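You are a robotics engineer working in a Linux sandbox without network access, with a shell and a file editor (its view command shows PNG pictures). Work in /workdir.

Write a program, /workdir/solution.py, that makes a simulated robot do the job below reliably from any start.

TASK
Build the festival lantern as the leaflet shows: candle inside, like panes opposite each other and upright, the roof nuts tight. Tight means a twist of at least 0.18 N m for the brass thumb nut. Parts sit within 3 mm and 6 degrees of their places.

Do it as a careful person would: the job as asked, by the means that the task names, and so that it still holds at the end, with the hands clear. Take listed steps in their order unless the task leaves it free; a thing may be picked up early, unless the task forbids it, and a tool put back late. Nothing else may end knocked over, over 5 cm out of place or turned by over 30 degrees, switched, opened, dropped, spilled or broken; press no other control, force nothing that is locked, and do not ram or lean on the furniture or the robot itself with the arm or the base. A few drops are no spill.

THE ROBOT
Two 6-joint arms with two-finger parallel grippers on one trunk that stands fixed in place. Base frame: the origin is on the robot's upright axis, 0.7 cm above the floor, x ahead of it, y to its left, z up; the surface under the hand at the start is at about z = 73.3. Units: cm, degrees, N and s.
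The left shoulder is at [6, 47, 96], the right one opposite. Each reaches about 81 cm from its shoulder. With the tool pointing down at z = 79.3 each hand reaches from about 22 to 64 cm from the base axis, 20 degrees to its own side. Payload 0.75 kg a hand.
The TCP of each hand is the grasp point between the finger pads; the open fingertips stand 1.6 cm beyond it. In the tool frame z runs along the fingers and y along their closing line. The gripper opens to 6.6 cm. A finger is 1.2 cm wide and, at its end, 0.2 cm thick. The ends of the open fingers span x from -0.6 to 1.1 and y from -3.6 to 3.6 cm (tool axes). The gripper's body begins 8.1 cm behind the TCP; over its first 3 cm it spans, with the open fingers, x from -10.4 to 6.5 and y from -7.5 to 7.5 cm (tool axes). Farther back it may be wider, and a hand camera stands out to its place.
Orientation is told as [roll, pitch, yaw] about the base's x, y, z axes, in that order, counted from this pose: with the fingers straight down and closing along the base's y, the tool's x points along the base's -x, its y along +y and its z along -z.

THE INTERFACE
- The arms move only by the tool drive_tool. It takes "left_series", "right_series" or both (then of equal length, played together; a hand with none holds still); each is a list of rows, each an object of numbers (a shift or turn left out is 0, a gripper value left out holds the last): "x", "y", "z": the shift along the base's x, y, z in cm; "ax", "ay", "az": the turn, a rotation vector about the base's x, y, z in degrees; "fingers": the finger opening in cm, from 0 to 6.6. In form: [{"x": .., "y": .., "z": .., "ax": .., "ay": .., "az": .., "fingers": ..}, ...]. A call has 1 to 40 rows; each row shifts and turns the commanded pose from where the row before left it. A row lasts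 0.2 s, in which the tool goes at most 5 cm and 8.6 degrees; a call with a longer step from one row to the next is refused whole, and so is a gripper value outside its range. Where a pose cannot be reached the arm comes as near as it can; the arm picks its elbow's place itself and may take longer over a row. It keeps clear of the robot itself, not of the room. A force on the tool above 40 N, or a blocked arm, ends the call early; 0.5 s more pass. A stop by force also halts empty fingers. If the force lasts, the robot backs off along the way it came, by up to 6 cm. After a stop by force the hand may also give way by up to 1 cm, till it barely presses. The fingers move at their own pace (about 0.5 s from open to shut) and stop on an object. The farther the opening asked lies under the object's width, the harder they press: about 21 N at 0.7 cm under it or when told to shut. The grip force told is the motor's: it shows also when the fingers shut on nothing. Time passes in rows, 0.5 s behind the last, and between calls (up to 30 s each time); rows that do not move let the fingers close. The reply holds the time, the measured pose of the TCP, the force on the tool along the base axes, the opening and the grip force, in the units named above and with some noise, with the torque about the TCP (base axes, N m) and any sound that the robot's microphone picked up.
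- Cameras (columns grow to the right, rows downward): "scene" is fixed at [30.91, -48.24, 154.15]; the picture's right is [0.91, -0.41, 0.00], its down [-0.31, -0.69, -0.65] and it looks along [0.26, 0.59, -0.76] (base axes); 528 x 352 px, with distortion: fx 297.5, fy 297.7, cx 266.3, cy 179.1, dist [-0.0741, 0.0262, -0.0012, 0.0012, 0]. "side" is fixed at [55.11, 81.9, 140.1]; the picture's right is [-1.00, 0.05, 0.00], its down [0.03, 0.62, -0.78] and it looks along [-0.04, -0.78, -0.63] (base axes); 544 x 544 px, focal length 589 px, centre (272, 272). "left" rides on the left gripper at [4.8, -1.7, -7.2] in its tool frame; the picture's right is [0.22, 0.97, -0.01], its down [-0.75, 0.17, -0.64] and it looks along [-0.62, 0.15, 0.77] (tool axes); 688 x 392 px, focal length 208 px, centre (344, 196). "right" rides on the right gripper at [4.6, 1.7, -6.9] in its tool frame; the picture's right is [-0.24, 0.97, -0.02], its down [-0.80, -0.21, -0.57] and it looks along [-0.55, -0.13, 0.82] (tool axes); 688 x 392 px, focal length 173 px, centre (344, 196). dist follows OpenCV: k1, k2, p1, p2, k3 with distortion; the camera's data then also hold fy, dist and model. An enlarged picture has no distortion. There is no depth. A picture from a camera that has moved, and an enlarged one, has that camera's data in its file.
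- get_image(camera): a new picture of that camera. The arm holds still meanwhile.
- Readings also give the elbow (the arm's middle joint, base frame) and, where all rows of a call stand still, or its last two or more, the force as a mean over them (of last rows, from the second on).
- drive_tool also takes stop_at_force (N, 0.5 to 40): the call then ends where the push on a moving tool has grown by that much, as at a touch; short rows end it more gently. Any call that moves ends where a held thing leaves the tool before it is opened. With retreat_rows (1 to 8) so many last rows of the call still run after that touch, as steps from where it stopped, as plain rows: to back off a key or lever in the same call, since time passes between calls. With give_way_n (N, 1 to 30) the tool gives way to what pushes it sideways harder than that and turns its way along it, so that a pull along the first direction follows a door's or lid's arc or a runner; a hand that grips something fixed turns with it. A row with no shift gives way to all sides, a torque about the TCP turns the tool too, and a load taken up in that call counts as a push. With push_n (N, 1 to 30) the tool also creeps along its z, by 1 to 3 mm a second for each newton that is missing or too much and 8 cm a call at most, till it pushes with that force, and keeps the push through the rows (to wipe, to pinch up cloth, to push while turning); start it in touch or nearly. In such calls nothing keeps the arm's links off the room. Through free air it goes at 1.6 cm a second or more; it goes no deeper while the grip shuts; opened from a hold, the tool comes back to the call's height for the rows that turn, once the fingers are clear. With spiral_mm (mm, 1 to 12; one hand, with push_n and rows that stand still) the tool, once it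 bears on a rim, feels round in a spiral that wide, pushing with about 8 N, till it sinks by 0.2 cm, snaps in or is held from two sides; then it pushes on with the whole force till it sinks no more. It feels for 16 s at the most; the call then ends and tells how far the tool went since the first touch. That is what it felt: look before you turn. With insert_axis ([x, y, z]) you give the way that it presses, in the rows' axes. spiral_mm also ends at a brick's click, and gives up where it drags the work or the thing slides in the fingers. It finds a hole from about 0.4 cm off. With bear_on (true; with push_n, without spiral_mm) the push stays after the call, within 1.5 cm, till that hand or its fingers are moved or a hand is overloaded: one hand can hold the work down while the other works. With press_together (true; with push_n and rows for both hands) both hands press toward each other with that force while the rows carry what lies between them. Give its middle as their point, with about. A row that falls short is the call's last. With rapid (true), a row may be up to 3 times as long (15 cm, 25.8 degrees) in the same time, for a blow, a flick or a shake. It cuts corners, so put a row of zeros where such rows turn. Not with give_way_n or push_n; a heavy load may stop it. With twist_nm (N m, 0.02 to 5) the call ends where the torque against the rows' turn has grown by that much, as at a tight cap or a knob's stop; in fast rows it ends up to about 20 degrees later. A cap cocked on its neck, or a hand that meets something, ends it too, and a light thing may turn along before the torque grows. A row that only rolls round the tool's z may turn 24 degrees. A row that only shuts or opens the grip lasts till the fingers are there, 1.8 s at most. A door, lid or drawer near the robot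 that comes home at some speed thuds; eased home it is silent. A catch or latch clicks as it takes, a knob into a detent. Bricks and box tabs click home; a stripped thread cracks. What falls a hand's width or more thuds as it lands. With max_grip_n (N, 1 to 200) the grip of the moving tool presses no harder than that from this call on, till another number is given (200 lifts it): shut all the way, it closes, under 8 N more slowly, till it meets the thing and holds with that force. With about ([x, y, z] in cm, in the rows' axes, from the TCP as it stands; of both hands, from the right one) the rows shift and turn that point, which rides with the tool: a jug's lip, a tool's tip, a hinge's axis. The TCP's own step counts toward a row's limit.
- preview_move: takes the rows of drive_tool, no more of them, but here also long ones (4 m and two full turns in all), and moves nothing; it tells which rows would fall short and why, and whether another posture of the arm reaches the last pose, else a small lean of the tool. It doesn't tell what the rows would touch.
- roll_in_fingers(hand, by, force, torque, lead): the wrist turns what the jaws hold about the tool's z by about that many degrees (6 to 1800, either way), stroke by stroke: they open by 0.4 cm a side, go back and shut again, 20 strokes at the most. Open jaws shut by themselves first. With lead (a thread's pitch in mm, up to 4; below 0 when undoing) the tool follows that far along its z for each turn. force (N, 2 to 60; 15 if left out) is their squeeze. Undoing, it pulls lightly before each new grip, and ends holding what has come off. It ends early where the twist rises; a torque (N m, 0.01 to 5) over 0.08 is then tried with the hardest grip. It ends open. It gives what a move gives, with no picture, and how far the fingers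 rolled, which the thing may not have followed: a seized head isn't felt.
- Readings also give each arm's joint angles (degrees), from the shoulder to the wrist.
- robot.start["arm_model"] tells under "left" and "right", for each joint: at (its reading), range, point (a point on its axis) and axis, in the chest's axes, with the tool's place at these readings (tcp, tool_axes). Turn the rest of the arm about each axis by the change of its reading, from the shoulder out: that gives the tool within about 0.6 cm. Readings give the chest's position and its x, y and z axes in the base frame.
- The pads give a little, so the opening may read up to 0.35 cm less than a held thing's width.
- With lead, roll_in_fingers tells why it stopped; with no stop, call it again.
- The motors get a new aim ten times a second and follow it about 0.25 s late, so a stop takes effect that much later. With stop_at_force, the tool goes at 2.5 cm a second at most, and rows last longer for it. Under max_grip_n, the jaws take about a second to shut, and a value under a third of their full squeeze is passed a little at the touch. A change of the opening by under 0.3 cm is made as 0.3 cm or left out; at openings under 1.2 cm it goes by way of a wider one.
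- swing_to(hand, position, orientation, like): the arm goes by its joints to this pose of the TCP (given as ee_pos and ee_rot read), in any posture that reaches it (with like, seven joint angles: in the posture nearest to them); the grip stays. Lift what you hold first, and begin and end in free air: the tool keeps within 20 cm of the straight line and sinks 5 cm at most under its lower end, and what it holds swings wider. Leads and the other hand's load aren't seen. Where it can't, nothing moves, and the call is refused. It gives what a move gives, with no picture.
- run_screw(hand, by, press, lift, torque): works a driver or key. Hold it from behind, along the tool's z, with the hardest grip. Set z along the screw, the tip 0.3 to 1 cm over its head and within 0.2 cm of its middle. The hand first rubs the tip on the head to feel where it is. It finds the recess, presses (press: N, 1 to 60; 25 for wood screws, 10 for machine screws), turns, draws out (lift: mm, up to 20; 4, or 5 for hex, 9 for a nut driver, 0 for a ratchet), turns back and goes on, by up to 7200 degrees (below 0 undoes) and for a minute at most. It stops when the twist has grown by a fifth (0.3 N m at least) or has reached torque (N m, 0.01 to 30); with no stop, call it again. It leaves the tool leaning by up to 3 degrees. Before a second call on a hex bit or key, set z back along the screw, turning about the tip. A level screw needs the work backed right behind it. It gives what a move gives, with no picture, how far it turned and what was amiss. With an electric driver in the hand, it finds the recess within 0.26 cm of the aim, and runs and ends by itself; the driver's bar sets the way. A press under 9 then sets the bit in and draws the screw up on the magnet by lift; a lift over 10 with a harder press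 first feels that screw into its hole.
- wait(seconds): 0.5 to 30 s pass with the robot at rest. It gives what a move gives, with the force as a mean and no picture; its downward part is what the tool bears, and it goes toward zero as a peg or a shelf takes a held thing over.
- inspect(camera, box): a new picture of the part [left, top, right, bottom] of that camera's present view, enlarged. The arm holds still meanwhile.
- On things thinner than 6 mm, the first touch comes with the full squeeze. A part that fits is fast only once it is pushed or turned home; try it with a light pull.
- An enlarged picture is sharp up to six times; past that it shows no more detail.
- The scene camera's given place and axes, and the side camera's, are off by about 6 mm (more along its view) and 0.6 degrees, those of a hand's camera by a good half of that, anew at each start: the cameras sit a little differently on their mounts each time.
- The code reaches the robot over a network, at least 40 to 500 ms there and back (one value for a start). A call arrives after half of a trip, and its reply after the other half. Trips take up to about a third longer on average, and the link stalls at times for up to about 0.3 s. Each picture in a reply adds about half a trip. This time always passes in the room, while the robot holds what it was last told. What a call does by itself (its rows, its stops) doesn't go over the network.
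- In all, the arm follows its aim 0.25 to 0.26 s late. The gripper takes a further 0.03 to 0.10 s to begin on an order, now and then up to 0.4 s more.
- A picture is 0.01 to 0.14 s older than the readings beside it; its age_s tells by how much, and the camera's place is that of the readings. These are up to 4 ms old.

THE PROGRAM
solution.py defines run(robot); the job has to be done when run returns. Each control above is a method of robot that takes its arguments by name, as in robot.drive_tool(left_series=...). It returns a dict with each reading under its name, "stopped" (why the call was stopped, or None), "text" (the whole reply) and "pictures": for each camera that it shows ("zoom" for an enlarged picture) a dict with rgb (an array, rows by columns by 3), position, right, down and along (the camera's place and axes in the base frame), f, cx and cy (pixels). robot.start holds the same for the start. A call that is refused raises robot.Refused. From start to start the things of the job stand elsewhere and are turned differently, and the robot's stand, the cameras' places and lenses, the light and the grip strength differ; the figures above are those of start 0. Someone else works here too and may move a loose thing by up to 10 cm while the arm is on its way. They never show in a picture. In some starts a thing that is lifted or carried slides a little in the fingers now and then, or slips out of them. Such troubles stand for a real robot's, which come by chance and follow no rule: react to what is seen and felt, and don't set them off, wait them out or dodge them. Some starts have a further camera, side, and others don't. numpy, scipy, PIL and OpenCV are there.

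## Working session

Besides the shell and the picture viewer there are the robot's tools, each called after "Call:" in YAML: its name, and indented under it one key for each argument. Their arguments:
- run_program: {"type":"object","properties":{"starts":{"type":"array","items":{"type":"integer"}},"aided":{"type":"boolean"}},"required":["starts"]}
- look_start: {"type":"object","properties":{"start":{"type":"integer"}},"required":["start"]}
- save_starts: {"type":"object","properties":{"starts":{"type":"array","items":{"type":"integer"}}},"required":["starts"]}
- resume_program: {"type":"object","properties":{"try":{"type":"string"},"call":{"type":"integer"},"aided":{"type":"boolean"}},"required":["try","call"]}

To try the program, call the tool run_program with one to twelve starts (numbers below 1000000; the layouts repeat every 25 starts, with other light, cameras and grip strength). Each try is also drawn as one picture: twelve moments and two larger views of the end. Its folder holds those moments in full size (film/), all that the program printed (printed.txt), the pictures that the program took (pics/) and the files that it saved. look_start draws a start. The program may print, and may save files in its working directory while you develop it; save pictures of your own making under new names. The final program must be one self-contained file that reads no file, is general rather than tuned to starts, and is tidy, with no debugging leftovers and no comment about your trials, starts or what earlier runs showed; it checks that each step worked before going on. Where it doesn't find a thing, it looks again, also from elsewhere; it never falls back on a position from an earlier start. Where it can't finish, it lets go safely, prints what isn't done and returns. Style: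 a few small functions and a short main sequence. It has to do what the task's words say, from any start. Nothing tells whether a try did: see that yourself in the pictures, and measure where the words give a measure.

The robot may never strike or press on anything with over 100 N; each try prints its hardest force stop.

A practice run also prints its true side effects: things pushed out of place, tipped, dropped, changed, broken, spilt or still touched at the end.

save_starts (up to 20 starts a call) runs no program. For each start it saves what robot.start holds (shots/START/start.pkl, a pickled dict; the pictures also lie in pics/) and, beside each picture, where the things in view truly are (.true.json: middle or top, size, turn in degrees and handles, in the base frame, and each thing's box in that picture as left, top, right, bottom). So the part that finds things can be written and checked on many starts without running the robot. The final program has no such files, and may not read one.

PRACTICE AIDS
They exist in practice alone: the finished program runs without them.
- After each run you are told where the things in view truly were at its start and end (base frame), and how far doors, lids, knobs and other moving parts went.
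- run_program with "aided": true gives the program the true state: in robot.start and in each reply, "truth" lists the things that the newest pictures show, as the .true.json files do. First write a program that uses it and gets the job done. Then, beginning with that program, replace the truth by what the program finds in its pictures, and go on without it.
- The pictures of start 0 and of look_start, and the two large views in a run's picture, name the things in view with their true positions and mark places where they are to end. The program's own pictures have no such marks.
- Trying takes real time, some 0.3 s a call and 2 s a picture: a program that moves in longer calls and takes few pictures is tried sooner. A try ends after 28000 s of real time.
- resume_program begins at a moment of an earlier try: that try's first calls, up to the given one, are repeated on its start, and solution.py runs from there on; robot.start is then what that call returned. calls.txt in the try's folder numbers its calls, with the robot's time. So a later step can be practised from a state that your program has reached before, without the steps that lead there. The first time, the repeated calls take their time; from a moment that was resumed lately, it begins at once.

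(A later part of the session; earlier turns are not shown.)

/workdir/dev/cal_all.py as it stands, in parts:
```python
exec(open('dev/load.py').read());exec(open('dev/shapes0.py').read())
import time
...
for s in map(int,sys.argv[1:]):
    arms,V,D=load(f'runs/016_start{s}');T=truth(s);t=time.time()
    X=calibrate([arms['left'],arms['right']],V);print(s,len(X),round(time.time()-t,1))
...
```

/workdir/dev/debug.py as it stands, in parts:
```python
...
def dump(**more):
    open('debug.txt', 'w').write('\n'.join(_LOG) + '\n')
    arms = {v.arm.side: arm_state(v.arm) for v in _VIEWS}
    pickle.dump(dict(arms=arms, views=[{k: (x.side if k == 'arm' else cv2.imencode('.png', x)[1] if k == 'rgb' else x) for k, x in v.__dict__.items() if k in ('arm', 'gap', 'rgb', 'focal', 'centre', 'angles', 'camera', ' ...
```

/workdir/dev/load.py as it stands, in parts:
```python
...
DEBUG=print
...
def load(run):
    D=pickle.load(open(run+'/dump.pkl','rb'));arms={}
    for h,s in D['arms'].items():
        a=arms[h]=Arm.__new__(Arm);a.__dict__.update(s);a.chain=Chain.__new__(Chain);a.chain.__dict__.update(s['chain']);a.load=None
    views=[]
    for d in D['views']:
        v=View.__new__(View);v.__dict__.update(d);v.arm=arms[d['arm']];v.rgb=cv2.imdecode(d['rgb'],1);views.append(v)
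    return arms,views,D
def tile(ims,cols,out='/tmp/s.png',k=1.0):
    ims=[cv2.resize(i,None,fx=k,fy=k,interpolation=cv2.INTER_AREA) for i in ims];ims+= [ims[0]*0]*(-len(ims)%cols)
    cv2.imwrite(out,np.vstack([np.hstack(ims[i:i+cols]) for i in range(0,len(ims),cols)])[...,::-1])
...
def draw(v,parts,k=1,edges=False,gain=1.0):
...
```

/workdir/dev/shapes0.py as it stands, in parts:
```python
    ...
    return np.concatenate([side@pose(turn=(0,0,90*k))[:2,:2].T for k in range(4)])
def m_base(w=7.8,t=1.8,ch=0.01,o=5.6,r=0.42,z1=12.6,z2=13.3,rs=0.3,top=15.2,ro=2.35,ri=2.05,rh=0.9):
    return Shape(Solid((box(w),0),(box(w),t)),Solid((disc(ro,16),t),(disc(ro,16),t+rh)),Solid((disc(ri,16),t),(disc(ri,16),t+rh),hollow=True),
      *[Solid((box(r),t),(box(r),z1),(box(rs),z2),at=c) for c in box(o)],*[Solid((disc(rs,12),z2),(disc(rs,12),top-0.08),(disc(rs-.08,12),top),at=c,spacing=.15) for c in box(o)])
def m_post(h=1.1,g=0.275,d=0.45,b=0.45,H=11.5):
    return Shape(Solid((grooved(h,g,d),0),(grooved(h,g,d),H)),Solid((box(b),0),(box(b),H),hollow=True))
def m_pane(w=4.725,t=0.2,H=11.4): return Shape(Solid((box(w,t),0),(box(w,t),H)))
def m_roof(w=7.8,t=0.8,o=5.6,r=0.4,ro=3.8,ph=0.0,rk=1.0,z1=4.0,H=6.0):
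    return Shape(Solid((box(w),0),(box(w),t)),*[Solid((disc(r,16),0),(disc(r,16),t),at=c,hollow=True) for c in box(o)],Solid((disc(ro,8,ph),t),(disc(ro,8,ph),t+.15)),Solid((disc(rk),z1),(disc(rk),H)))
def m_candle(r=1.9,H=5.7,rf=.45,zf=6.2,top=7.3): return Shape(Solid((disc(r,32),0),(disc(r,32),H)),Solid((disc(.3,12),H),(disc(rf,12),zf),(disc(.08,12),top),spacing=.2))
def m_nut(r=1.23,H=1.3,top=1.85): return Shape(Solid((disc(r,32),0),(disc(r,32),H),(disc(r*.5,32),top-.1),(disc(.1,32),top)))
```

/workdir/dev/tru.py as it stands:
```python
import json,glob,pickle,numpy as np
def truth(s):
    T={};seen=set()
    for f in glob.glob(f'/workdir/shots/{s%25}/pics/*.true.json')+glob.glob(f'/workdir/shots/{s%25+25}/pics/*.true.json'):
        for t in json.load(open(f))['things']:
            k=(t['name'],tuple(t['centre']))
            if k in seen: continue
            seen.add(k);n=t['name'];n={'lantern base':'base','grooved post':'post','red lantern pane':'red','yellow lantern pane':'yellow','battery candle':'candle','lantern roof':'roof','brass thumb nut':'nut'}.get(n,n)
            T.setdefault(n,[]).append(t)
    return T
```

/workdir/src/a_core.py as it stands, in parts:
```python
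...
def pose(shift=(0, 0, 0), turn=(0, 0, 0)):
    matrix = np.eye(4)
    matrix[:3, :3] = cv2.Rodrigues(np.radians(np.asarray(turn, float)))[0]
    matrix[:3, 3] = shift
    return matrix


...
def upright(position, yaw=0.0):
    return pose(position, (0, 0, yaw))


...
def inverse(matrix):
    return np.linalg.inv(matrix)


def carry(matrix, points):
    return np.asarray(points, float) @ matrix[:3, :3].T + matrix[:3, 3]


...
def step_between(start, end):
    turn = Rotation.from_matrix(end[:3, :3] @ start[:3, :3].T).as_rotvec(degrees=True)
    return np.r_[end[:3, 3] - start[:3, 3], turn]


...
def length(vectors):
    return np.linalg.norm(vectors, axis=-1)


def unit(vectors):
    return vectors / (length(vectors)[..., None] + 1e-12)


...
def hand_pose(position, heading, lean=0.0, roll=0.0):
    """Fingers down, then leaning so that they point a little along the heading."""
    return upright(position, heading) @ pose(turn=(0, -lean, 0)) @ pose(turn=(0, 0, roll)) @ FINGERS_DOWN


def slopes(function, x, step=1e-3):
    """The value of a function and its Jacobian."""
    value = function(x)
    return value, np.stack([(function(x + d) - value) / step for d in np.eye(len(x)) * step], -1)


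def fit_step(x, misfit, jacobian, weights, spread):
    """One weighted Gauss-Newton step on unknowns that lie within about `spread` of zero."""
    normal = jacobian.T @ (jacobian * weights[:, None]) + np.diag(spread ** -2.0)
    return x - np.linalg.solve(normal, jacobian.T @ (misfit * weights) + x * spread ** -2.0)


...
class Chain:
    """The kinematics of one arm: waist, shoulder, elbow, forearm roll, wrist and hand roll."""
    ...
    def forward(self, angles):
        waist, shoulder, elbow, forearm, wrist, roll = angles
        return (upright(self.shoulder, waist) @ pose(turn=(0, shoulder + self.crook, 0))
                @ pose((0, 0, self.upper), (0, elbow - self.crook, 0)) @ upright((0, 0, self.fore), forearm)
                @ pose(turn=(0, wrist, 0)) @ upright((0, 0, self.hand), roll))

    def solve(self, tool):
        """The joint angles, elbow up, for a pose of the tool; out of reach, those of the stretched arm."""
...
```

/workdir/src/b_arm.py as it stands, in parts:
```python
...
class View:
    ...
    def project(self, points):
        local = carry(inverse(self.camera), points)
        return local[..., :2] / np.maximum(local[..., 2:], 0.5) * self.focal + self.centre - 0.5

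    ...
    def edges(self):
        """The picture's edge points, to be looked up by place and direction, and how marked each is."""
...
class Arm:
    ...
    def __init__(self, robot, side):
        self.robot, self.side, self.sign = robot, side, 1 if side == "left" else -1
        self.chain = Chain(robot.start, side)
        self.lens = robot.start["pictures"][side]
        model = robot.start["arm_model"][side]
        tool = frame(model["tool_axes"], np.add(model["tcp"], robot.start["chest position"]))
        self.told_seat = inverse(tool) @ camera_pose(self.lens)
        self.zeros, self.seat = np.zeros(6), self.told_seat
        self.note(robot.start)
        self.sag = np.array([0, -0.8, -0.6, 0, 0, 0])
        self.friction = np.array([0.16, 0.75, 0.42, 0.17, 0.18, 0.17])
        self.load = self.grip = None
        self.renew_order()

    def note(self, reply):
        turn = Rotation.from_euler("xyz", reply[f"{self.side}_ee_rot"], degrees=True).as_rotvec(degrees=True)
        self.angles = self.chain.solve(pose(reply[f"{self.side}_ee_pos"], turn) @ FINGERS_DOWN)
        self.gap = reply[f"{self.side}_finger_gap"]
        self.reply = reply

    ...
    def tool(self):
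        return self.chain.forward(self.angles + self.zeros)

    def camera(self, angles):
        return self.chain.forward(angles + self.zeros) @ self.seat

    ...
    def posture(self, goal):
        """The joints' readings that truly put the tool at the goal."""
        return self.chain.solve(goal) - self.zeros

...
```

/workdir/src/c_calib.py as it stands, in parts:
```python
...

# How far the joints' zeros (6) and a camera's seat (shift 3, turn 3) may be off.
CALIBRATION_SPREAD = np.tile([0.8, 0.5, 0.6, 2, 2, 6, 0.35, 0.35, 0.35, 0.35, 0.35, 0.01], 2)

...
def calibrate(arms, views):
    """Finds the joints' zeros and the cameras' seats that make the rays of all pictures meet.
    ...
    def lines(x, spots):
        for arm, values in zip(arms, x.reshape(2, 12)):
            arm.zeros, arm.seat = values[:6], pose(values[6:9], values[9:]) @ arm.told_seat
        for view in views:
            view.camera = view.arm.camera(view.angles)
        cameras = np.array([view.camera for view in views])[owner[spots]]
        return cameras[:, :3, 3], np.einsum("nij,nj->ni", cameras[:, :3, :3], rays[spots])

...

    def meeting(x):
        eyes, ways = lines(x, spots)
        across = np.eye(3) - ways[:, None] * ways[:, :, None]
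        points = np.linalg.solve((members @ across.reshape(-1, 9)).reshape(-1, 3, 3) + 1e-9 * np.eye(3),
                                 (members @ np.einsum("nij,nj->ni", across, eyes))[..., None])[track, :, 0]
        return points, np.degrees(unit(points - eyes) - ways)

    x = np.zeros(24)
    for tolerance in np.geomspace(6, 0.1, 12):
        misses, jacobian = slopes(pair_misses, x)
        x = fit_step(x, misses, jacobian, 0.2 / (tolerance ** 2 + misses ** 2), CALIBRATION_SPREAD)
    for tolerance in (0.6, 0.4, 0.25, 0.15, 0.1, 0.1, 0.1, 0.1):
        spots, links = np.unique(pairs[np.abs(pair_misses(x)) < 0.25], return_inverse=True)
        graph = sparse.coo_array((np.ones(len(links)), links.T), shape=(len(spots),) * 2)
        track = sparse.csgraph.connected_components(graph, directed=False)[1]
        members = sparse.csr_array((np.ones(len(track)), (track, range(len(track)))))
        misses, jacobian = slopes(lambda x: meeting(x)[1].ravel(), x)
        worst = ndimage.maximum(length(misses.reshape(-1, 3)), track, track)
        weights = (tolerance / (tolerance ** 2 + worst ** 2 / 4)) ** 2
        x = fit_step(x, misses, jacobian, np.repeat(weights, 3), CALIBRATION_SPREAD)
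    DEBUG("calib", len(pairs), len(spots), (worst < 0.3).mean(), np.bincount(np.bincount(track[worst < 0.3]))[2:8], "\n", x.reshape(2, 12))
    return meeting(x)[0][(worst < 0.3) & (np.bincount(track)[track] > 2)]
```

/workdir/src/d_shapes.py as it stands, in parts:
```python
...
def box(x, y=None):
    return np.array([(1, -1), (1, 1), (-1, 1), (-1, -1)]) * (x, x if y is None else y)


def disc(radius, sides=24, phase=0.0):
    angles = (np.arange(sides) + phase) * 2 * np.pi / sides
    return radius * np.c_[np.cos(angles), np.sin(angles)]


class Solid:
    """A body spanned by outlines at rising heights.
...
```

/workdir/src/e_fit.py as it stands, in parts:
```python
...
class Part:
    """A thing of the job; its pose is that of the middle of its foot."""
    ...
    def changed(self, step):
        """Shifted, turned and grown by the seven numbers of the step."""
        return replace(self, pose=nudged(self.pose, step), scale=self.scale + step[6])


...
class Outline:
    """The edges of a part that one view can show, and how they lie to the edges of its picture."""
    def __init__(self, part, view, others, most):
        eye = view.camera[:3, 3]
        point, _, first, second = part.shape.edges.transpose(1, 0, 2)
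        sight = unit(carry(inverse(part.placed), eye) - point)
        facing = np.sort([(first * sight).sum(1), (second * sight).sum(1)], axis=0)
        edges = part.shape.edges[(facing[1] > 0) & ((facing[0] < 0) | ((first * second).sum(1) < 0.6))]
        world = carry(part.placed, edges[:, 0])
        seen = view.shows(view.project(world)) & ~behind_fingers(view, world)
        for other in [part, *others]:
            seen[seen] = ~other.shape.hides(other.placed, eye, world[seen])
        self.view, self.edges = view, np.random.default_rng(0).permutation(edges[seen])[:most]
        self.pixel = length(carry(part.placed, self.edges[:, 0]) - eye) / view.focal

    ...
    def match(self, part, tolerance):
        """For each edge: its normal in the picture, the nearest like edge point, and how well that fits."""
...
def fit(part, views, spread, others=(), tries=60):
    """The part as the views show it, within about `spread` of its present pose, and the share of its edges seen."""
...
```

```bash
cd /workdir && cat > /tmp/m.py <<'E'
exec(open('dev/load.py').read());exec(open('dev/shapes0.py').read())
src=open('src/c_calib.py').read().replace('    DEBUG("calib"','    G.update(locals())\n    ("calib"');G={};exec(src)
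def tp(t): return upright(np.array(t['centre'])-[0,0,t['size'][2]/2],t['yaw'])
M=dict(base=m_base(),roof=m_roof(),candle=m_candle(),nut=m_nut(),post=m_post(),red=m_pane(),yellow=m_pane())
for s in map(int,sys.argv[1:]):
    arms,V,D=load(f'runs/016_start{s}');T=truth(s);A=[arms['left'],arms['right']]
    calibrate(A,V);spots,track,members,rays,owner=[G[k] for k in 'spots track members rays owner'.split()]
    def cams(x):
        C=[]
        for v in V:
            p=x.reshape(2,-1)[A.index(v.arm)];ch=v.arm.chain;q=v.angles;q0=np.array([-25*v.arm.sign,20,80,0,70,0])
            g=np.array([0,p[24]*(np.sin(np.radians(q[1]+11))-.5),p[25]*(np.sin(np.radians(q[1]+q[2]))-1),0,p[26]*(np.sin(np.radians(q[1]+q[2]+q[4]))-.2),0])+p[27:33]*(q-q0)/100
            F=ch.forward(q+p[:6]+g);F[:3,3]=ch.forward(q+p[:6]+p[17:23]+g)[:3,3]-ch.forward(q0+p[:6]+p[17:23])[:3,3]+ch.forward(q0)[:3,3]+p[12:15]
            c=ch.forward(q0)[:3,3];F=pose(c,[p[15],p[16],0])@pose(-c)@F
            C.append(F@pose(p[6:9],p[9:12])@v.arm.told_seat)
        return np.array(C)
    side=np.array([A.index(v.arm) for v in V])[owner[spots]]
    def res(x):
        C=cams(x)[owner[spots]];r=rays[spots].copy();r[:,2]*=1+x.reshape(2,-1)[side,23]/100
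        eyes=C[:,:3,3];ways=np.einsum('nij,nj->ni',C[:,:3,:3],unit(r));across = np.eye(3) - ways[:, None] * ways[:, :, None]
        pts=np.linalg.solve((members @ across.reshape(-1, 9)).reshape(-1, 3, 3) + 1e-9 * np.eye(3),(members @ np.einsum("nij,nj->ni", across, eyes))[..., None])[track, :, 0]
        return np.degrees(unit(pts-eyes)-ways).ravel()
    sc=T['base'][0]['size'][2]/15.2;P=[Part(n,M[n],tp(t),sc) for n in M for t in T[n]]
    for name,extra in (('0',{}),('c',{}),('tilt',{15:1,16:1}),('b',{k:2 for k in range(17,23)}),('f',{23:2}),('sag',{24:2,25:2,26:2}),('gain',{k:2 for k in range(27,33)})):
        sp=np.r_[CALIBRATION_SPREAD[:12],[1e-4]*21]
        if name!='0': sp[12:15]=.4
        for k in extra: sp[k]=extra[k]
        x=np.c_[G['x'].reshape(2,12),np.zeros((2,21))].ravel() if name in '0c' else xc.copy()
        for tol in (.2,.1,.1,.1,.1):
            m,J=slopes(res,x);w=ndimage.maximum(length(m.reshape(-1,3)),track,track);x=fit_step(x,m,J,np.repeat((tol/(tol**2+w**2/4))**2,3),np.tile(sp,2))
        e=length(res(x).reshape(-1,3));X=x.reshape(2,-1)
        print(s,name,'%.4f'%np.median(e),'%.0f'%np.log1p((e/.1)**2).sum(),X[:,list(extra)].ravel())
        if name=='c':
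            xc=x.copy();print(X[:,:15])
            for v,C in zip(V,cams(x)): v.camera=C
            print('   ',*[step_between(p.pose,fit(p,V,[.7,.7,.4,0,0,3,0],tries=20)[0].pose)[:3] for p in (P[0],P[1],P[2],P[3],P[7],P[10])])
E
OMP_NUM_THREADS=1 python3 /tmp/m.py 22 5 1 > /tmp/a.txt 2>&1 & OMP_NUM_THREADS=1 python3 /tmp/m.py 15 3 17 > /tmp/b.txt 2>&1; wait; cat /tmp/a.txt /tmp/b.txt
```

```text
22 0 0.0532 4785 []
22 c 0.0484 4595 []
[[-0.54  0.25 -0.54  0.16 -3.33 -1.39  0.03  0.34  0.47 -0.05  0.1  -0.    0.05 -0.15  0.28]
 [ 0.71 -0.03  0.56 -3.76  1.34 -1.86 -0.04  0.02 -0.15 -0.22  0.13 -0.   -0.05  0.14 -0.28]]
    [0.17 0.52 0.05] [-0.12  0.27 -0.43] [-0.25  0.36 -0.4 ] [-0.04  0.46 -0.18] [0.34 0.43 0.06] [ 0.37  0.37 -0.03]
22 tilt 0.0463 4556 [-0.37  0.16 -0.47 -0.24]
22 b 0.0468 4576 [ 0.07  0.3  -0.44  0.16  0.01  0.   -0.   -0.27  0.22  0.1  -0.17  0.  ]
22 f 0.0484 4595 [-0.05  0.04]
22 sag 0.0473 4576 [ 0.03 -0.05 -0.01 -0.05 -0.46 -0.1 ]
22 gain 0.0456 4534 [ 0.09  0.14 -0.02 -0.49 -0.11 -0.16  0.01  0.17  0.24  0.04  0.11 -0.09]
5 0 0.0482 3280 []
5 c 0.0427 3059 []
[[-0.13  0.02  0.07 -0.16 -0.97  2.79  0.19  0.   -0.08 -0.1   0.5   0.    0.15 -0.29 -0.01]
 [ 0.68 -0.18 -0.8  -2.53 -2.38  0.94  0.05  0.22 -0.05 -0.15  0.28  0.   -0.15  0.28  0.02]]
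    [ 0.18 -0.29  0.  ] [ 0.22 -0.34 -0.38] [ 0.12 -0.33 -0.1 ] [ 0.15 -0.3  -0.09] [ 0.19 -0.31  0.07] [ 0.21 -0.21  0.01]
5 tilt 0.0414 3046 [ 0.16 -0.19  0.09  0.2 ]
5 b 0.0412 3033 [ 0.24 -0.01  0.09 -0.41 -0.34  0.    0.03  0.26  0.21 -0.03 -0.47  0.  ]
5 f 0.0425 3056 [0.06 0.12]
5 sag 0.0419 3046 [-0.04  0.51 -0.06  0.08  0.04 -0.06]
5 gain 0.0401 3029 [ 0.05 -0.13 -0.19 -0.22  0.03 -0.   -0.21 -0.33 -0.43 -0.58 -0.31 -0.1 ]
1 0 0.0458 3770 []
1 c 0.0440 3735 []
[[ 0.45 -0.29 -0.21 -1.24  0.8   3.62  0.31  0.14  0.69  0.03  0.38  0.   -0.03 -0.07 -0.15]
 [-0.58  0.28 -0.64  1.58 -1.22 -1.51 -0.31 -0.19  0.09 -0.12  0.21 -0.    0.04  0.07  0.15]]
    [ 0.11 -0.08  0.01] [ 0.16 -0.14 -0.38] [ 0.05 -0.12 -0.21] [ 0.11 -0.14 -0.22] [ 0.06 -0.22 -0.26] [ 0.07 -0.2  -0.21]
1 tilt 0.0419 3700 [-0.06  0.21  0.11 -0.21]
1 b 0.0427 3719 [-0.26 -0.09 -0.12  0.13  0.25  0.   -0.09  0.38 -0.6   0.06  0.17  0.  ]
1 f 0.0441 3734 [0.04 0.18]
1 sag 0.0430 3721 [-0.04 -0.45 -0.05 -0.04  0.41  0.04]
1 gain 0.0424 3702 [-0.11 -0.    0.11 -0.01 -0.1  -0.16  0.25  0.3   0.21  0.21  0.22  0.02]
15 0 0.0530 4557 []
15 c 0.0412 4097 []
[[ 0.02  0.08 -0.21 -0.04  2.35  0.01 -0.    0.74  0.53  0.04  0.11  0.   -0.08  0.31 -0.08]
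 [-0.3   0.16  0.14  1.31  1.37 -3.2   0.06  0.21  0.16  0.09  0.24 -0.    0.08 -0.31  0.08]]
    [ 0.05 -0.06  0.04] [ 0.03 -0.07 -0.22] [ 0.09 -0.06 -0.09] [-0.02 -0.01  0.05] [-0.09  0.04 -0.03] [-0.03  0.06 -0.07]
15 tilt 0.0391 4048 [ 0.04  0.22  0.03 -0.22]
15 b 0.0408 4088 [-0.09  0.13  0.01  0.27 -0.06  0.   -0.01  0.06  0.06  0.02 -0.22  0.  ]
15 f 0.0413 4094 [0.05 0.18]
15 sag 0.0407 4082 [ 0.04 -0.59 -0.05 -0.05  0.11 -0.01]
15 gain 0.0404 4070 [-0.12  0.03  0.13 -0.07 -0.02 -0.07  0.01  0.11  0.2   0.29  0.17  0.03]
3 0 0.0599 4702 []
3 c 0.0556 4598 []
[[ 0.07  0.71 -0.97 -4.14 -0.34 -1.87 -0.13  0.12 -0.19  0.06  0.25 -0.    0.31  0.05  0.28]
 [ 1.05  0.34 -0.07 -7.02  1.77 -2.5   0.39 -0.14  0.3  -0.06  0.25 -0.   -0.31 -0.05 -0.28]]
    [ 0.11 -0.03  0.33] [-0.5  -0.17 -0.32] [-0.57 -0.16 -0.35] [-0.12  0.45  0.12] [0.61 0.32 0.16] [ 0.12 -0.09  0.09]
3 tilt 0.0548 4566 [-0.29  0.17 -0.47 -0.17]
3 b 0.0555 4578 [ 0.17  0.76 -0.52 -0.25 -0.4   0.   -0.01  0.17 -0.18  0.16 -0.19  0.  ]
3 f 0.0556 4599 [-0.05 -0.03]
3 sag 0.0543 4552 [ 0.02 -0.03 -0.    0.02 -1.15 -0.29]
3 gain 0.0555 4569 [ 0.02 -0.07 -0.2  -0.32 -0.14 -0.1  -0.19 -0.28 -0.18 -0.03  0.03 -0.09]
17 0 0.0478 5104 []
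17 c 0.0459 5000 []
[[-0.52 -0.06  0.07  4.14 -1.27 -1.5   0.04  0.17 -0.05  0.14  0.09 -0.   -0.24 -0.12 -0.11]
 [-0.38 -0.16 -0.1   3.61 -1.46 -0.3  -0.15 -0.26  0.07  0.27 -0.34 -0.    0.24  0.13  0.11]]
    [ 0.05 -0.01 -0.05] [ 0.47  0.07 -0.27] [ 0.59  0.   -0.09] [ 0.14 -0.24 -0.09] [-0.36  0.09  0.06] [-0.25  0.38 -0.36]
17 tilt 0.0446 4956 [ 0.23 -0.15  0.19  0.15]
17 b 0.0454 4961 [-0.01 -0.04  0.43 -0.2  -0.58  0.   -0.12 -0.07  0.06  0.08 -0.05  0.  ]
17 f 0.0456 4992 [ 0.11 -0.19]
17 sag 0.0453 4982 [-0.01  0.03 -0.14  0.    0.05 -0.01]
17 gain 0.0451 4966 [-0.06 -0.26 -0.28 -0.1   0.02 -0.04 -0.14 -0.38 -0.33 -0.06 -0.15  0.06]
```

```bash
cd /workdir && python3 - <<'E'
s=open('src/c_calib.py').read()
s=s.replace("""# How far the joints' zeros (6) and a camera's seat (shift 3, turn 3) may be off.
CALIBRATION_SPREAD = np.tile([0.8, 0.5, 0.6, 2, 2, 6, 0.35, 0.35, 0.35, 0.35, 0.35, 0.01], 2)""","""# How far an arm's joint zeros (6), its camera's seat (shift 3, turn 3) and its place (3) may be off.
CALIBRATION_SPREAD = np.tile([0.8, 0.4, 0.6, 3, 2, 6, 0.35, 0.35, 0.4, 0.3, 0.3, 0.01, 0.4, 0.4, 0.4], 2)""")
s=s.replace("""        for arm, values in zip(arms, x.reshape(2, 12)):
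            arm.zeros, arm.seat = values[:6], pose(values[6:9], values[9:]) @ arm.told_seat
""","""        for arm, errors in zip(arms, x.reshape(2, -1)):
            arm.correct(errors)
""").replace("np.zeros(24)","np.zeros(len(CALIBRATION_SPREAD))").replace("x.reshape(2, 12))","x.reshape(2, 15))")
open('src/c_calib.py','w').write(s)
s=open('src/b_arm.py').read()
s=s.replace("        self.zeros, self.seat = np.zeros(6), self.told_seat\n","        self.correct(np.zeros(15))\n")
s=s.replace('''    def note(self''','''    def correct(self, errors):
        """Takes into account the errors of the joints' zeros, of the camera's seat and of the arm's place."""
        self.errors = errors
        self.zeros, self.seat = errors[:6], pose(errors[6:9], errors[9:12]) @ self.told_seat
        middle = hand_pose((48, 25 * self.sign, 95), 0)
        slip = self.chain.forward(self.chain.solve(middle) + self.zeros) - middle
        self.place = pose(errors[12:] - slip[:3, 3])

    def note(self''')
s=s.replace("return self.chain.forward(self.angles + self.zeros)","return self.place @ self.chain.forward(self.angles + self.zeros)")
s=s.replace("return self.chain.forward(angles + self.zeros) @ self.seat","return self.place @ self.chain.forward(angles + self.zeros) @ self.seat")
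s=s.replace("return self.chain.solve(goal) - self.zeros","return self.chain.solve(inverse(self.place) @ goal) - self.zeros")
open('src/b_arm.py','w').write(s)
E
cat >> dev/load.py <<'E'
def tp(t): return upright(np.array(t['centre'])-[0,0,t['size'][2]/2],t['yaw'])
def loadc(run,s,flip=False):
    arms,V,D=load(run);E,X=pickle.load(open(f'/workdir/cal/{s}.pkl','rb'))
    for h,a in arms.items():
        if flip: a.chain=Chain(pickle.load(open(f'/workdir/shots/{s}/start.pkl','rb')),h)
        a.correct(E[h])
    for v in V:
        if flip and v.arm.side=='left': v.angles=v.angles*[-1,1,1,-1,1,-1]
        v.camera=v.arm.camera(v.angles)
    return arms,V,X
E
mkdir -p cal; cat > dev/cal_all.py <<'E'
exec(open('dev/load.py').read())
DEBUG=lambda *a:0
for s in map(int,sys.argv[1:]):
    arms,V,D=load(f'runs/016_start{s}')
    X=calibrate([arms['left'],arms['right']],V)
    pickle.dump(({h:a.errors for h,a in arms.items()},X),open(f'cal/{s}.pkl','wb'))
E
export OMP_NUM_THREADS=1; python3 dev/cal_all.py 0 1 2 3 5 8 & python3 dev/cal_all.py 11 12 14 15 17 22; wait
cat > dev/dims.py <<'E'
exec(open('dev/load.py').read());exec(open('dev/shapes0.py').read())
import inspect
def dims(m,P,VS,fixed=(),tols=(.3,.3,.2,.2,.12,.12,.08,.08,.05,.05,.03,.03,.02,.02),others=(),zs=.5,**init):
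    d={k:v.default for k,v in inspect.signature(m).parameters.items()}|init;K=[k for k in d if k not in fixed];x0=np.array([d[k] for k in K]);x=np.zeros(len(K)+7*len(P));cache={}
    def parts(x):
        key=tuple(x[:len(K)])
        if key not in cache: cache[key]=m(**(d|dict(zip(K,x0+x[:len(K)]))))
        return [replace(p,shape=cache[key]).changed(s) for p,s in zip(P,x[len(K):].reshape(-1,7))]
    for tol in tols:
        Q=parts(x);O=[]
        for k,q in enumerate(Q):
            idx={e.tobytes():i for i,e in enumerate(q.shape.edges)}
            for v in VS:
                o=Outline(q,v,[r for r in Q if r is not q]+list(others),2000)
                if len(o.edges): O.append((k,v,[idx[e.tobytes()] for e in o.edges],*o.match(q,tol),np.maximum(tol/o.pixel,.7)))
        def mis(x):
            Q=parts(x);return np.concatenate([((v.project(carry(Q[k].placed,Q[k].shape.edges[i,0]))-f)*n).sum(1) for k,v,i,n,f,w,wd in O])
        x=fit_step(x,*slopes(mis,x,1e-6),np.concatenate([(.3*o[5]/o[6])**2 for o in O]),np.r_[[.3]*len(K),[1,1,zs,.3,.3,3,1e-5]*len(P)])
    print({k:round(float(v),3) for k,v in zip(K,x0+x[:len(K)])},x[len(K):].reshape(-1,7)[:,:6],np.concatenate([o[5] for o in O]).mean().round(2))
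    return parts(x)
T=truth(22)
_,V10,_=loadc('runs/010_start22',22,True);_,V13,_=loadc('runs/013_start22',22,True);_,V16,_=loadc('runs/016_start22',22)
def pre(n,m,vs,idx=None): return [fit(Part(n,m(),tp(t)),vs,[.8,.8,.3,.3,.3,3,0],tries=150)[0] for i,t in enumerate(T[n]) if idx is None or i in idx]
E
cat > /tmp/e.py <<'E'
exec(open('dev/dims.py').read())
vs=V13[37:41]+[V10[39],V10[36]];B=dims(m_base,pre('base',m_base,vs),vs,fixed=['ch','w'],w=7.801);ims=[draw(v,B) for v in vs[:4:2]]
vs=V13[0:6];B=dims(m_roof,pre('roof',m_roof,vs),vs,fixed=['ph','w'],w=7.801,t=.55,ro=4.05,ph=.5,z1=4.05);ims+=[draw(v,B) for v in (vs[1],vs[5])]
vs=V13[6:8]+V16[12:];B=dims(m_candle,pre('candle',m_candle,vs),vs,H=5.71,top=7.33);ims+=[draw(v,B) for v in vs[:1]]
vs=V13[8:10]+V16[12:];B=dims(m_nut,pre('nut',m_nut,vs),vs);ims+=[draw(v,B) for v in vs[1:2]]
tile(ims,2)
E
python3 /tmp/e.py
```

```text
{'t': 1.433, 'o': 5.498, 'r': 0.397, 'z1': 12.728, 'z2': 13.389, 'rs': 0.311, 'top': 15.123, 'ro': 2.372, 'ri': 2.099, 'rh': 1.251} [[-0.11  0.03  0.08 -0.11 -0.09 -0.  ]] 0.53
{'t': 0.814, 'o': 5.504, 'r': 0.384, 'ro': 4.129, 'rk': 1.131, 'z1': 4.052, 'H': 5.846} [[ 0.15  0.03 -0.05  0.08  0.36  0.17]] 0.56
{'r': 1.867, 'H': 5.456, 'rf': 0.43, 'zf': 6.181, 'top': 7.269} [[-0.01  0.03  0.03  0.11  0.04  0.22]] 0.62
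{'r': 1.165, 'H': 1.111, 'top': 1.733} [[ 0.02  0.04  0.    0.   -0.   -0.04]
 [ 0.04 -0.05  0.06 -0.   -0.    0.03]
 [ 0.03  0.01  0.13  0.    0.    0.06]
 [ 0.01  0.02  0.19  0.    0.    0.01]] 0.81
```

View /tmp/s.png

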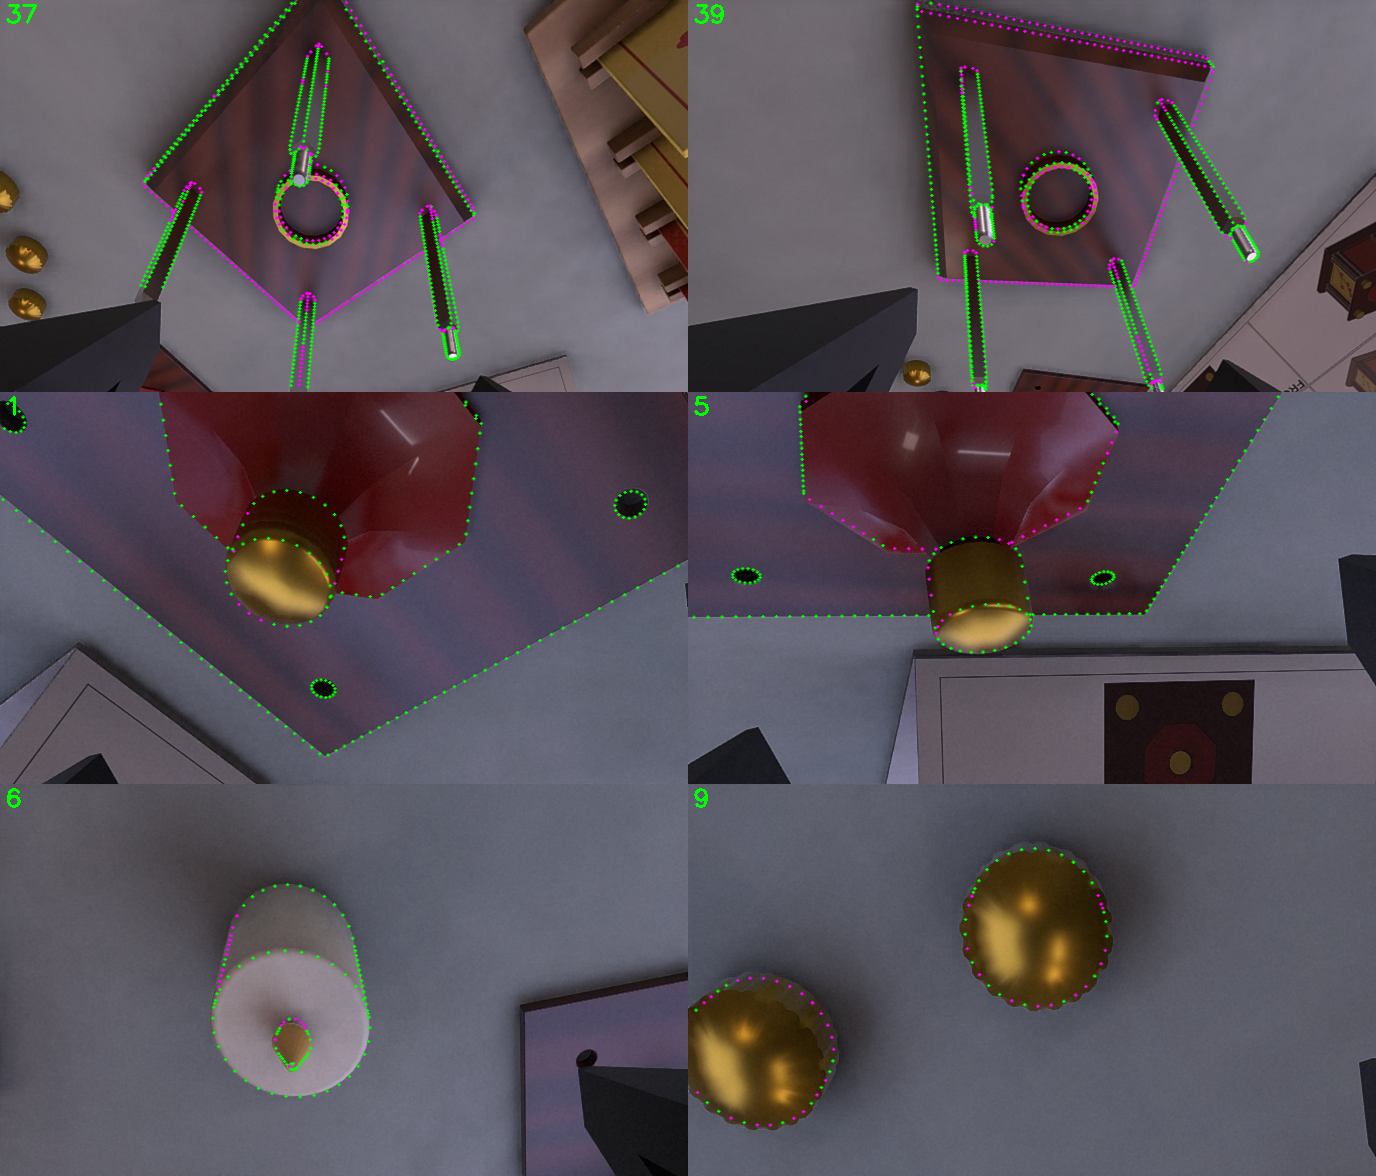

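```bash
cd /workdir && cat > /tmp/e2.py <<'E'
exec(open('dev/dims.py').read())
tile([lab(V10[i]) for i in (27,28,29,33,34,35,40,41,45,46,47,37)],3,'/tmp/s2.png',k=.8)
for s in (22,14,3,20):
  T=truth(s);print({n:T[n][0]['size'] for n in T if n in('base','post','red','candle','roof','nut','pine parts board')})
print(T['roof'],T['nut'][0],T['base'],T['candle'])
E
python3 /tmp/e2.py
```

```text
{'base': [15.6, 15.6, 15.2], 'post': [2.2, 2.2, 11.5], 'red': [9.4, 0.4, 11.4], 'candle': [3.8, 3.8, 7.3], 'roof': [15.6, 15.6, 6.0], 'nut': [2.5, 2.5, 1.8], 'pine parts board': [23.0, 24.0, 3.0]}
{'base': [16.8, 16.8, 16.4], 'post': [2.4, 2.4, 12.4], 'red': [10.2, 0.4, 12.3], 'candle': [4.1, 4.1, 7.9], 'roof': [16.8, 16.8, 6.5], 'nut': [2.7, 2.7, 2.0]}
{'base': [14.4, 14.4, 14.1], 'post': [2.0, 2.0, 10.6], 'red': [8.7, 0.4, 10.5], 'candle': [3.5, 3.5, 6.8], 'roof': [14.4, 14.4, 5.5], 'nut': [2.3, 2.3, 1.7]}
{'base': [15.6, 15.6, 15.2], 'post': [2.2, 2.2, 11.5], 'red': [9.5, 0.4, 11.4], 'candle': [3.8, 3.8, 7.3], 'roof': [15.6, 15.6, 6.0], 'nut': [2.5, 2.5, 1.9]}
[{'name': 'lantern roof', 'centre': [59.4, -27.1, 76.1], 'size': [15.6, 15.6, 6.0], 'yaw': -86.0, 'tilt': 0, 'foot_top_z': [73.0, 79.1], 'box': [242, 192, 326, 249]}] {'name': 'brass thumb nut', 'centre': [42.6, -9.1, 74.0], 'size': [2.5, 2.5, 1.9], 'yaw': 53.0, 'tilt': 0, 'foot_top_z': [73.0, 74.9], 'box': [337, 284, 350, 297]} [{'name': 'lantern base', 'centre': [55.9, -0.3, 80.7], 'size': [15.6, 15.6, 15.2], 'yaw': -119.0, 'tilt': 0, 'foot_top_z': [73.0, 88.3], 'box': [209, 224, 324, 356]}] [{'name': 'battery candle', 'centre': [63.8, -39.5, 76.7], 'size': [3.8, 3.8, 7.3], 'yaw': 71.0, 'tilt': 0, 'foot_top_z': [73.0, 80.4], 'box': [273, 157, 290, 188]}]
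```

View /tmp/s2.png

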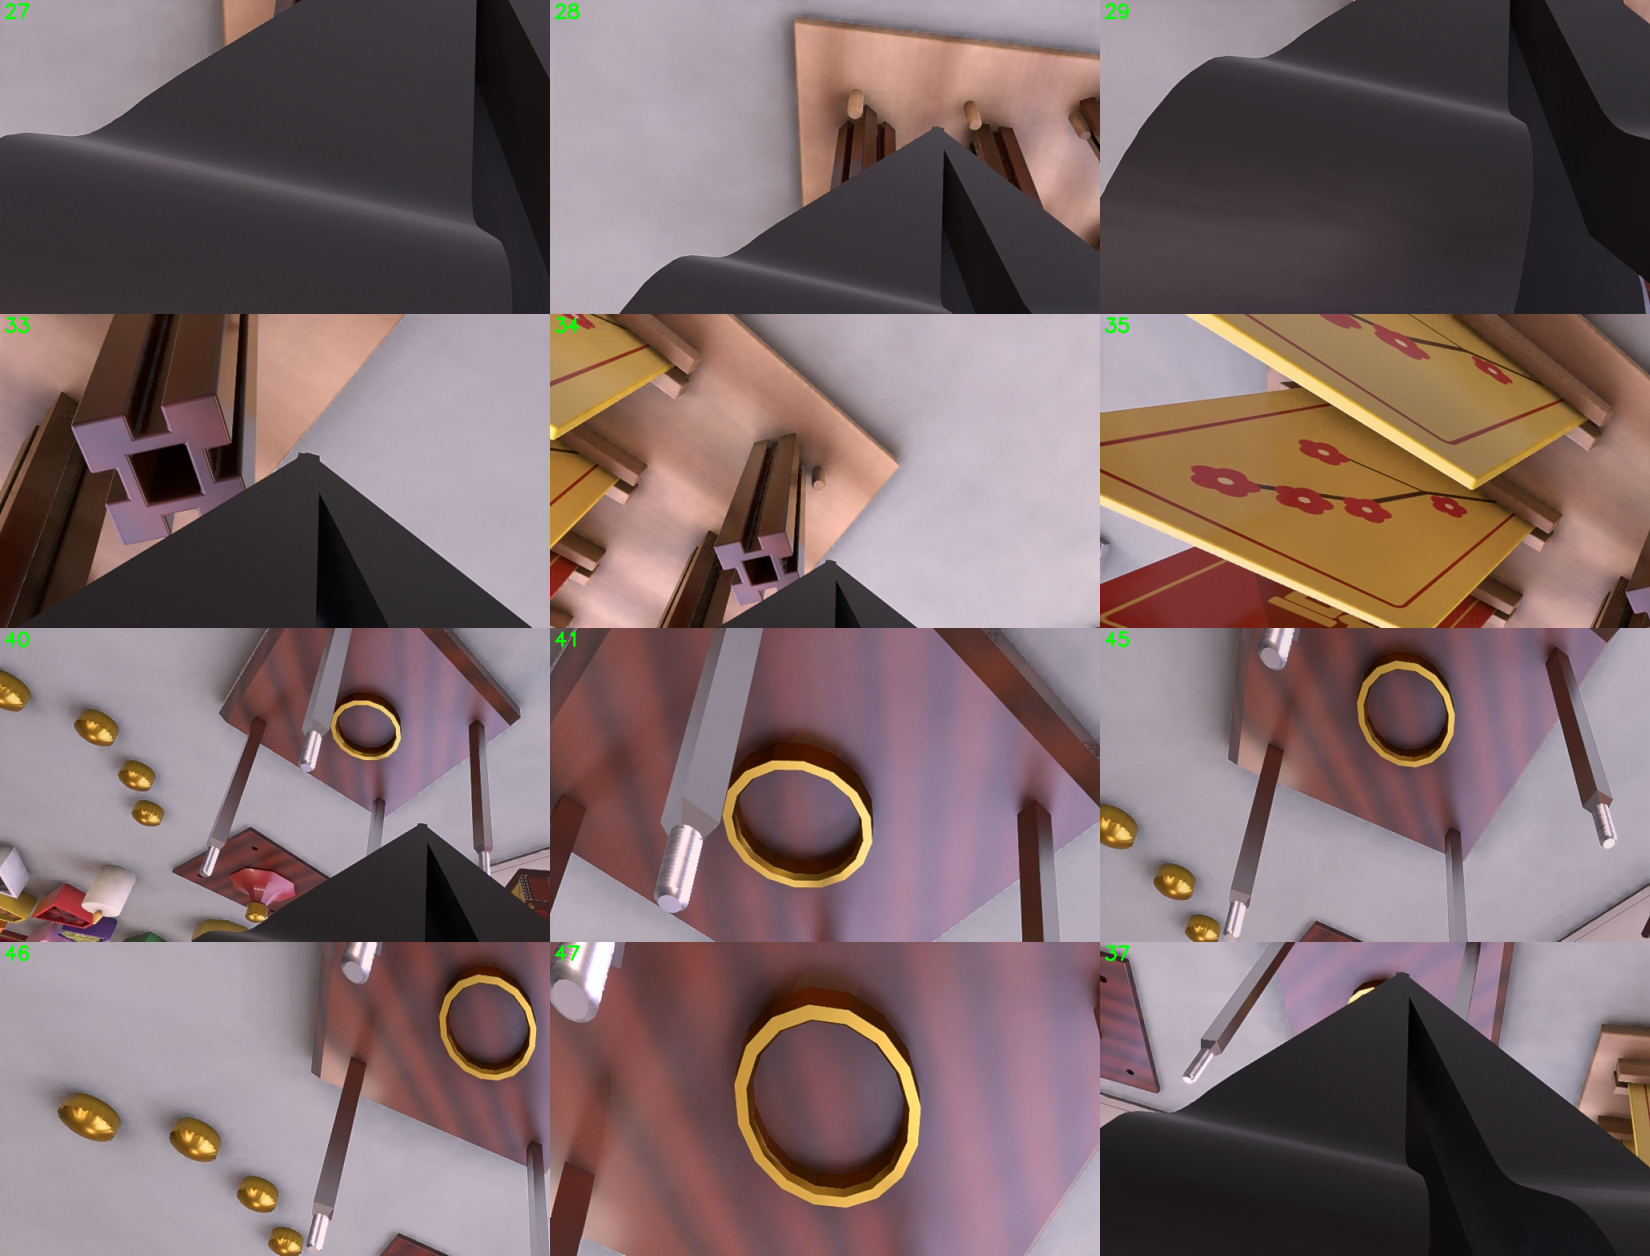

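```bash
cd /workdir && python3 - <<'E'
s=open('dev/shapes0.py').read()
s=s.replace("def m_base(w=7.8,t=1.8,ch=0.01,o=5.6,r=0.42,z1=12.6,z2=13.3,rs=0.3,top=15.2,ro=2.35,ri=2.05,rh=0.9):","def m_base(w=7.8,t=1.81,t0=0.81,w2=7.21,o=5.5,r=0.401,z1=12.7,z2=13.35,rs=0.301,top=15.2,ro=2.35,ri=2.05,rh=0.91):")
s=s.replace("Solid((box(w),0),(box(w),t)),Solid((disc(ro,16),t),(disc(ro,16),t+rh)),Solid((disc(ri,16),t),(disc(ri,16),t+rh),hollow=True)","Solid((box(w),0),(box(w),t0),(box(w2),t)),Solid((disc(ro,32),t),(disc(ro,32),t+rh)),Solid((disc(ri,32),t),(disc(ri,32),t+rh),hollow=True)")
open('dev/shapes0.py','w').write(s)
E
sed -i 's/sum(1) < 0.6))/sum(1) < 0.75))/' src/e_fit.py
cat > /tmp/e.py <<'E'
exec(open('dev/dims.py').read())
vs=V13[37:41]+[V10[i] for i in (36,39,40,41,45,46,47)]+V13[41:42];B=dims(m_base,pre('base',m_base,vs),vs,w=7.801);ims=[draw(v,B) for v in (vs[2],vs[6],vs[7])]+[draw(vs[-1],B,2)[:392,500:1188]]
vs=V10[33:35]+V10[30:32]+V16[:12];B=dims(m_post,pre('post',m_post,vs,[0]),vs,H=11.51,tols=(.1,.1,.05,.05,.03,.03,.02,.02,.01,.01));ims+=[draw(v,B) for v in vs[:1]]
vs=V10[35:36]+V10[30:33]+V10[26:27]+V16[:12];B=dims(m_pane,pre('yellow',m_pane,vs),vs,H=11.41,t=.201,tols=(.1,.1,.05,.05,.03,.03,.02,.02,.01,.01));ims+=[draw(v,B) for v in vs[:1]]
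tile(ims,2)
E
python3 /tmp/e.py
```

```text
{'w': 7.784, 't': 2.094, 't0': 1.004, 'w2': 7.179, 'o': 5.48, 'r': 0.395, 'z1': 12.745, 'z2': 13.328, 'rs': 0.302, 'top': 15.084, 'ro': 2.425, 'ri': 2.116, 'rh': 0.904} [[-0.04  0.03 -0.17  0.15  0.09  0.02]] 0.64
{'h': 1.081, 'g': 0.257, 'd': 0.394, 'b': 0.427, 'H': 11.504} [[-0.01  0.    0.02  0.06 -0.04 -0.08]] 0.63
{'w': 4.702, 't': 0.203, 'H': 11.179} [[-0.01 -0.02  0.22 -0.02  0.01  0.43]
 [-0.06 -0.03  0.23 -0.3   0.27 -0.04]] 0.53
```

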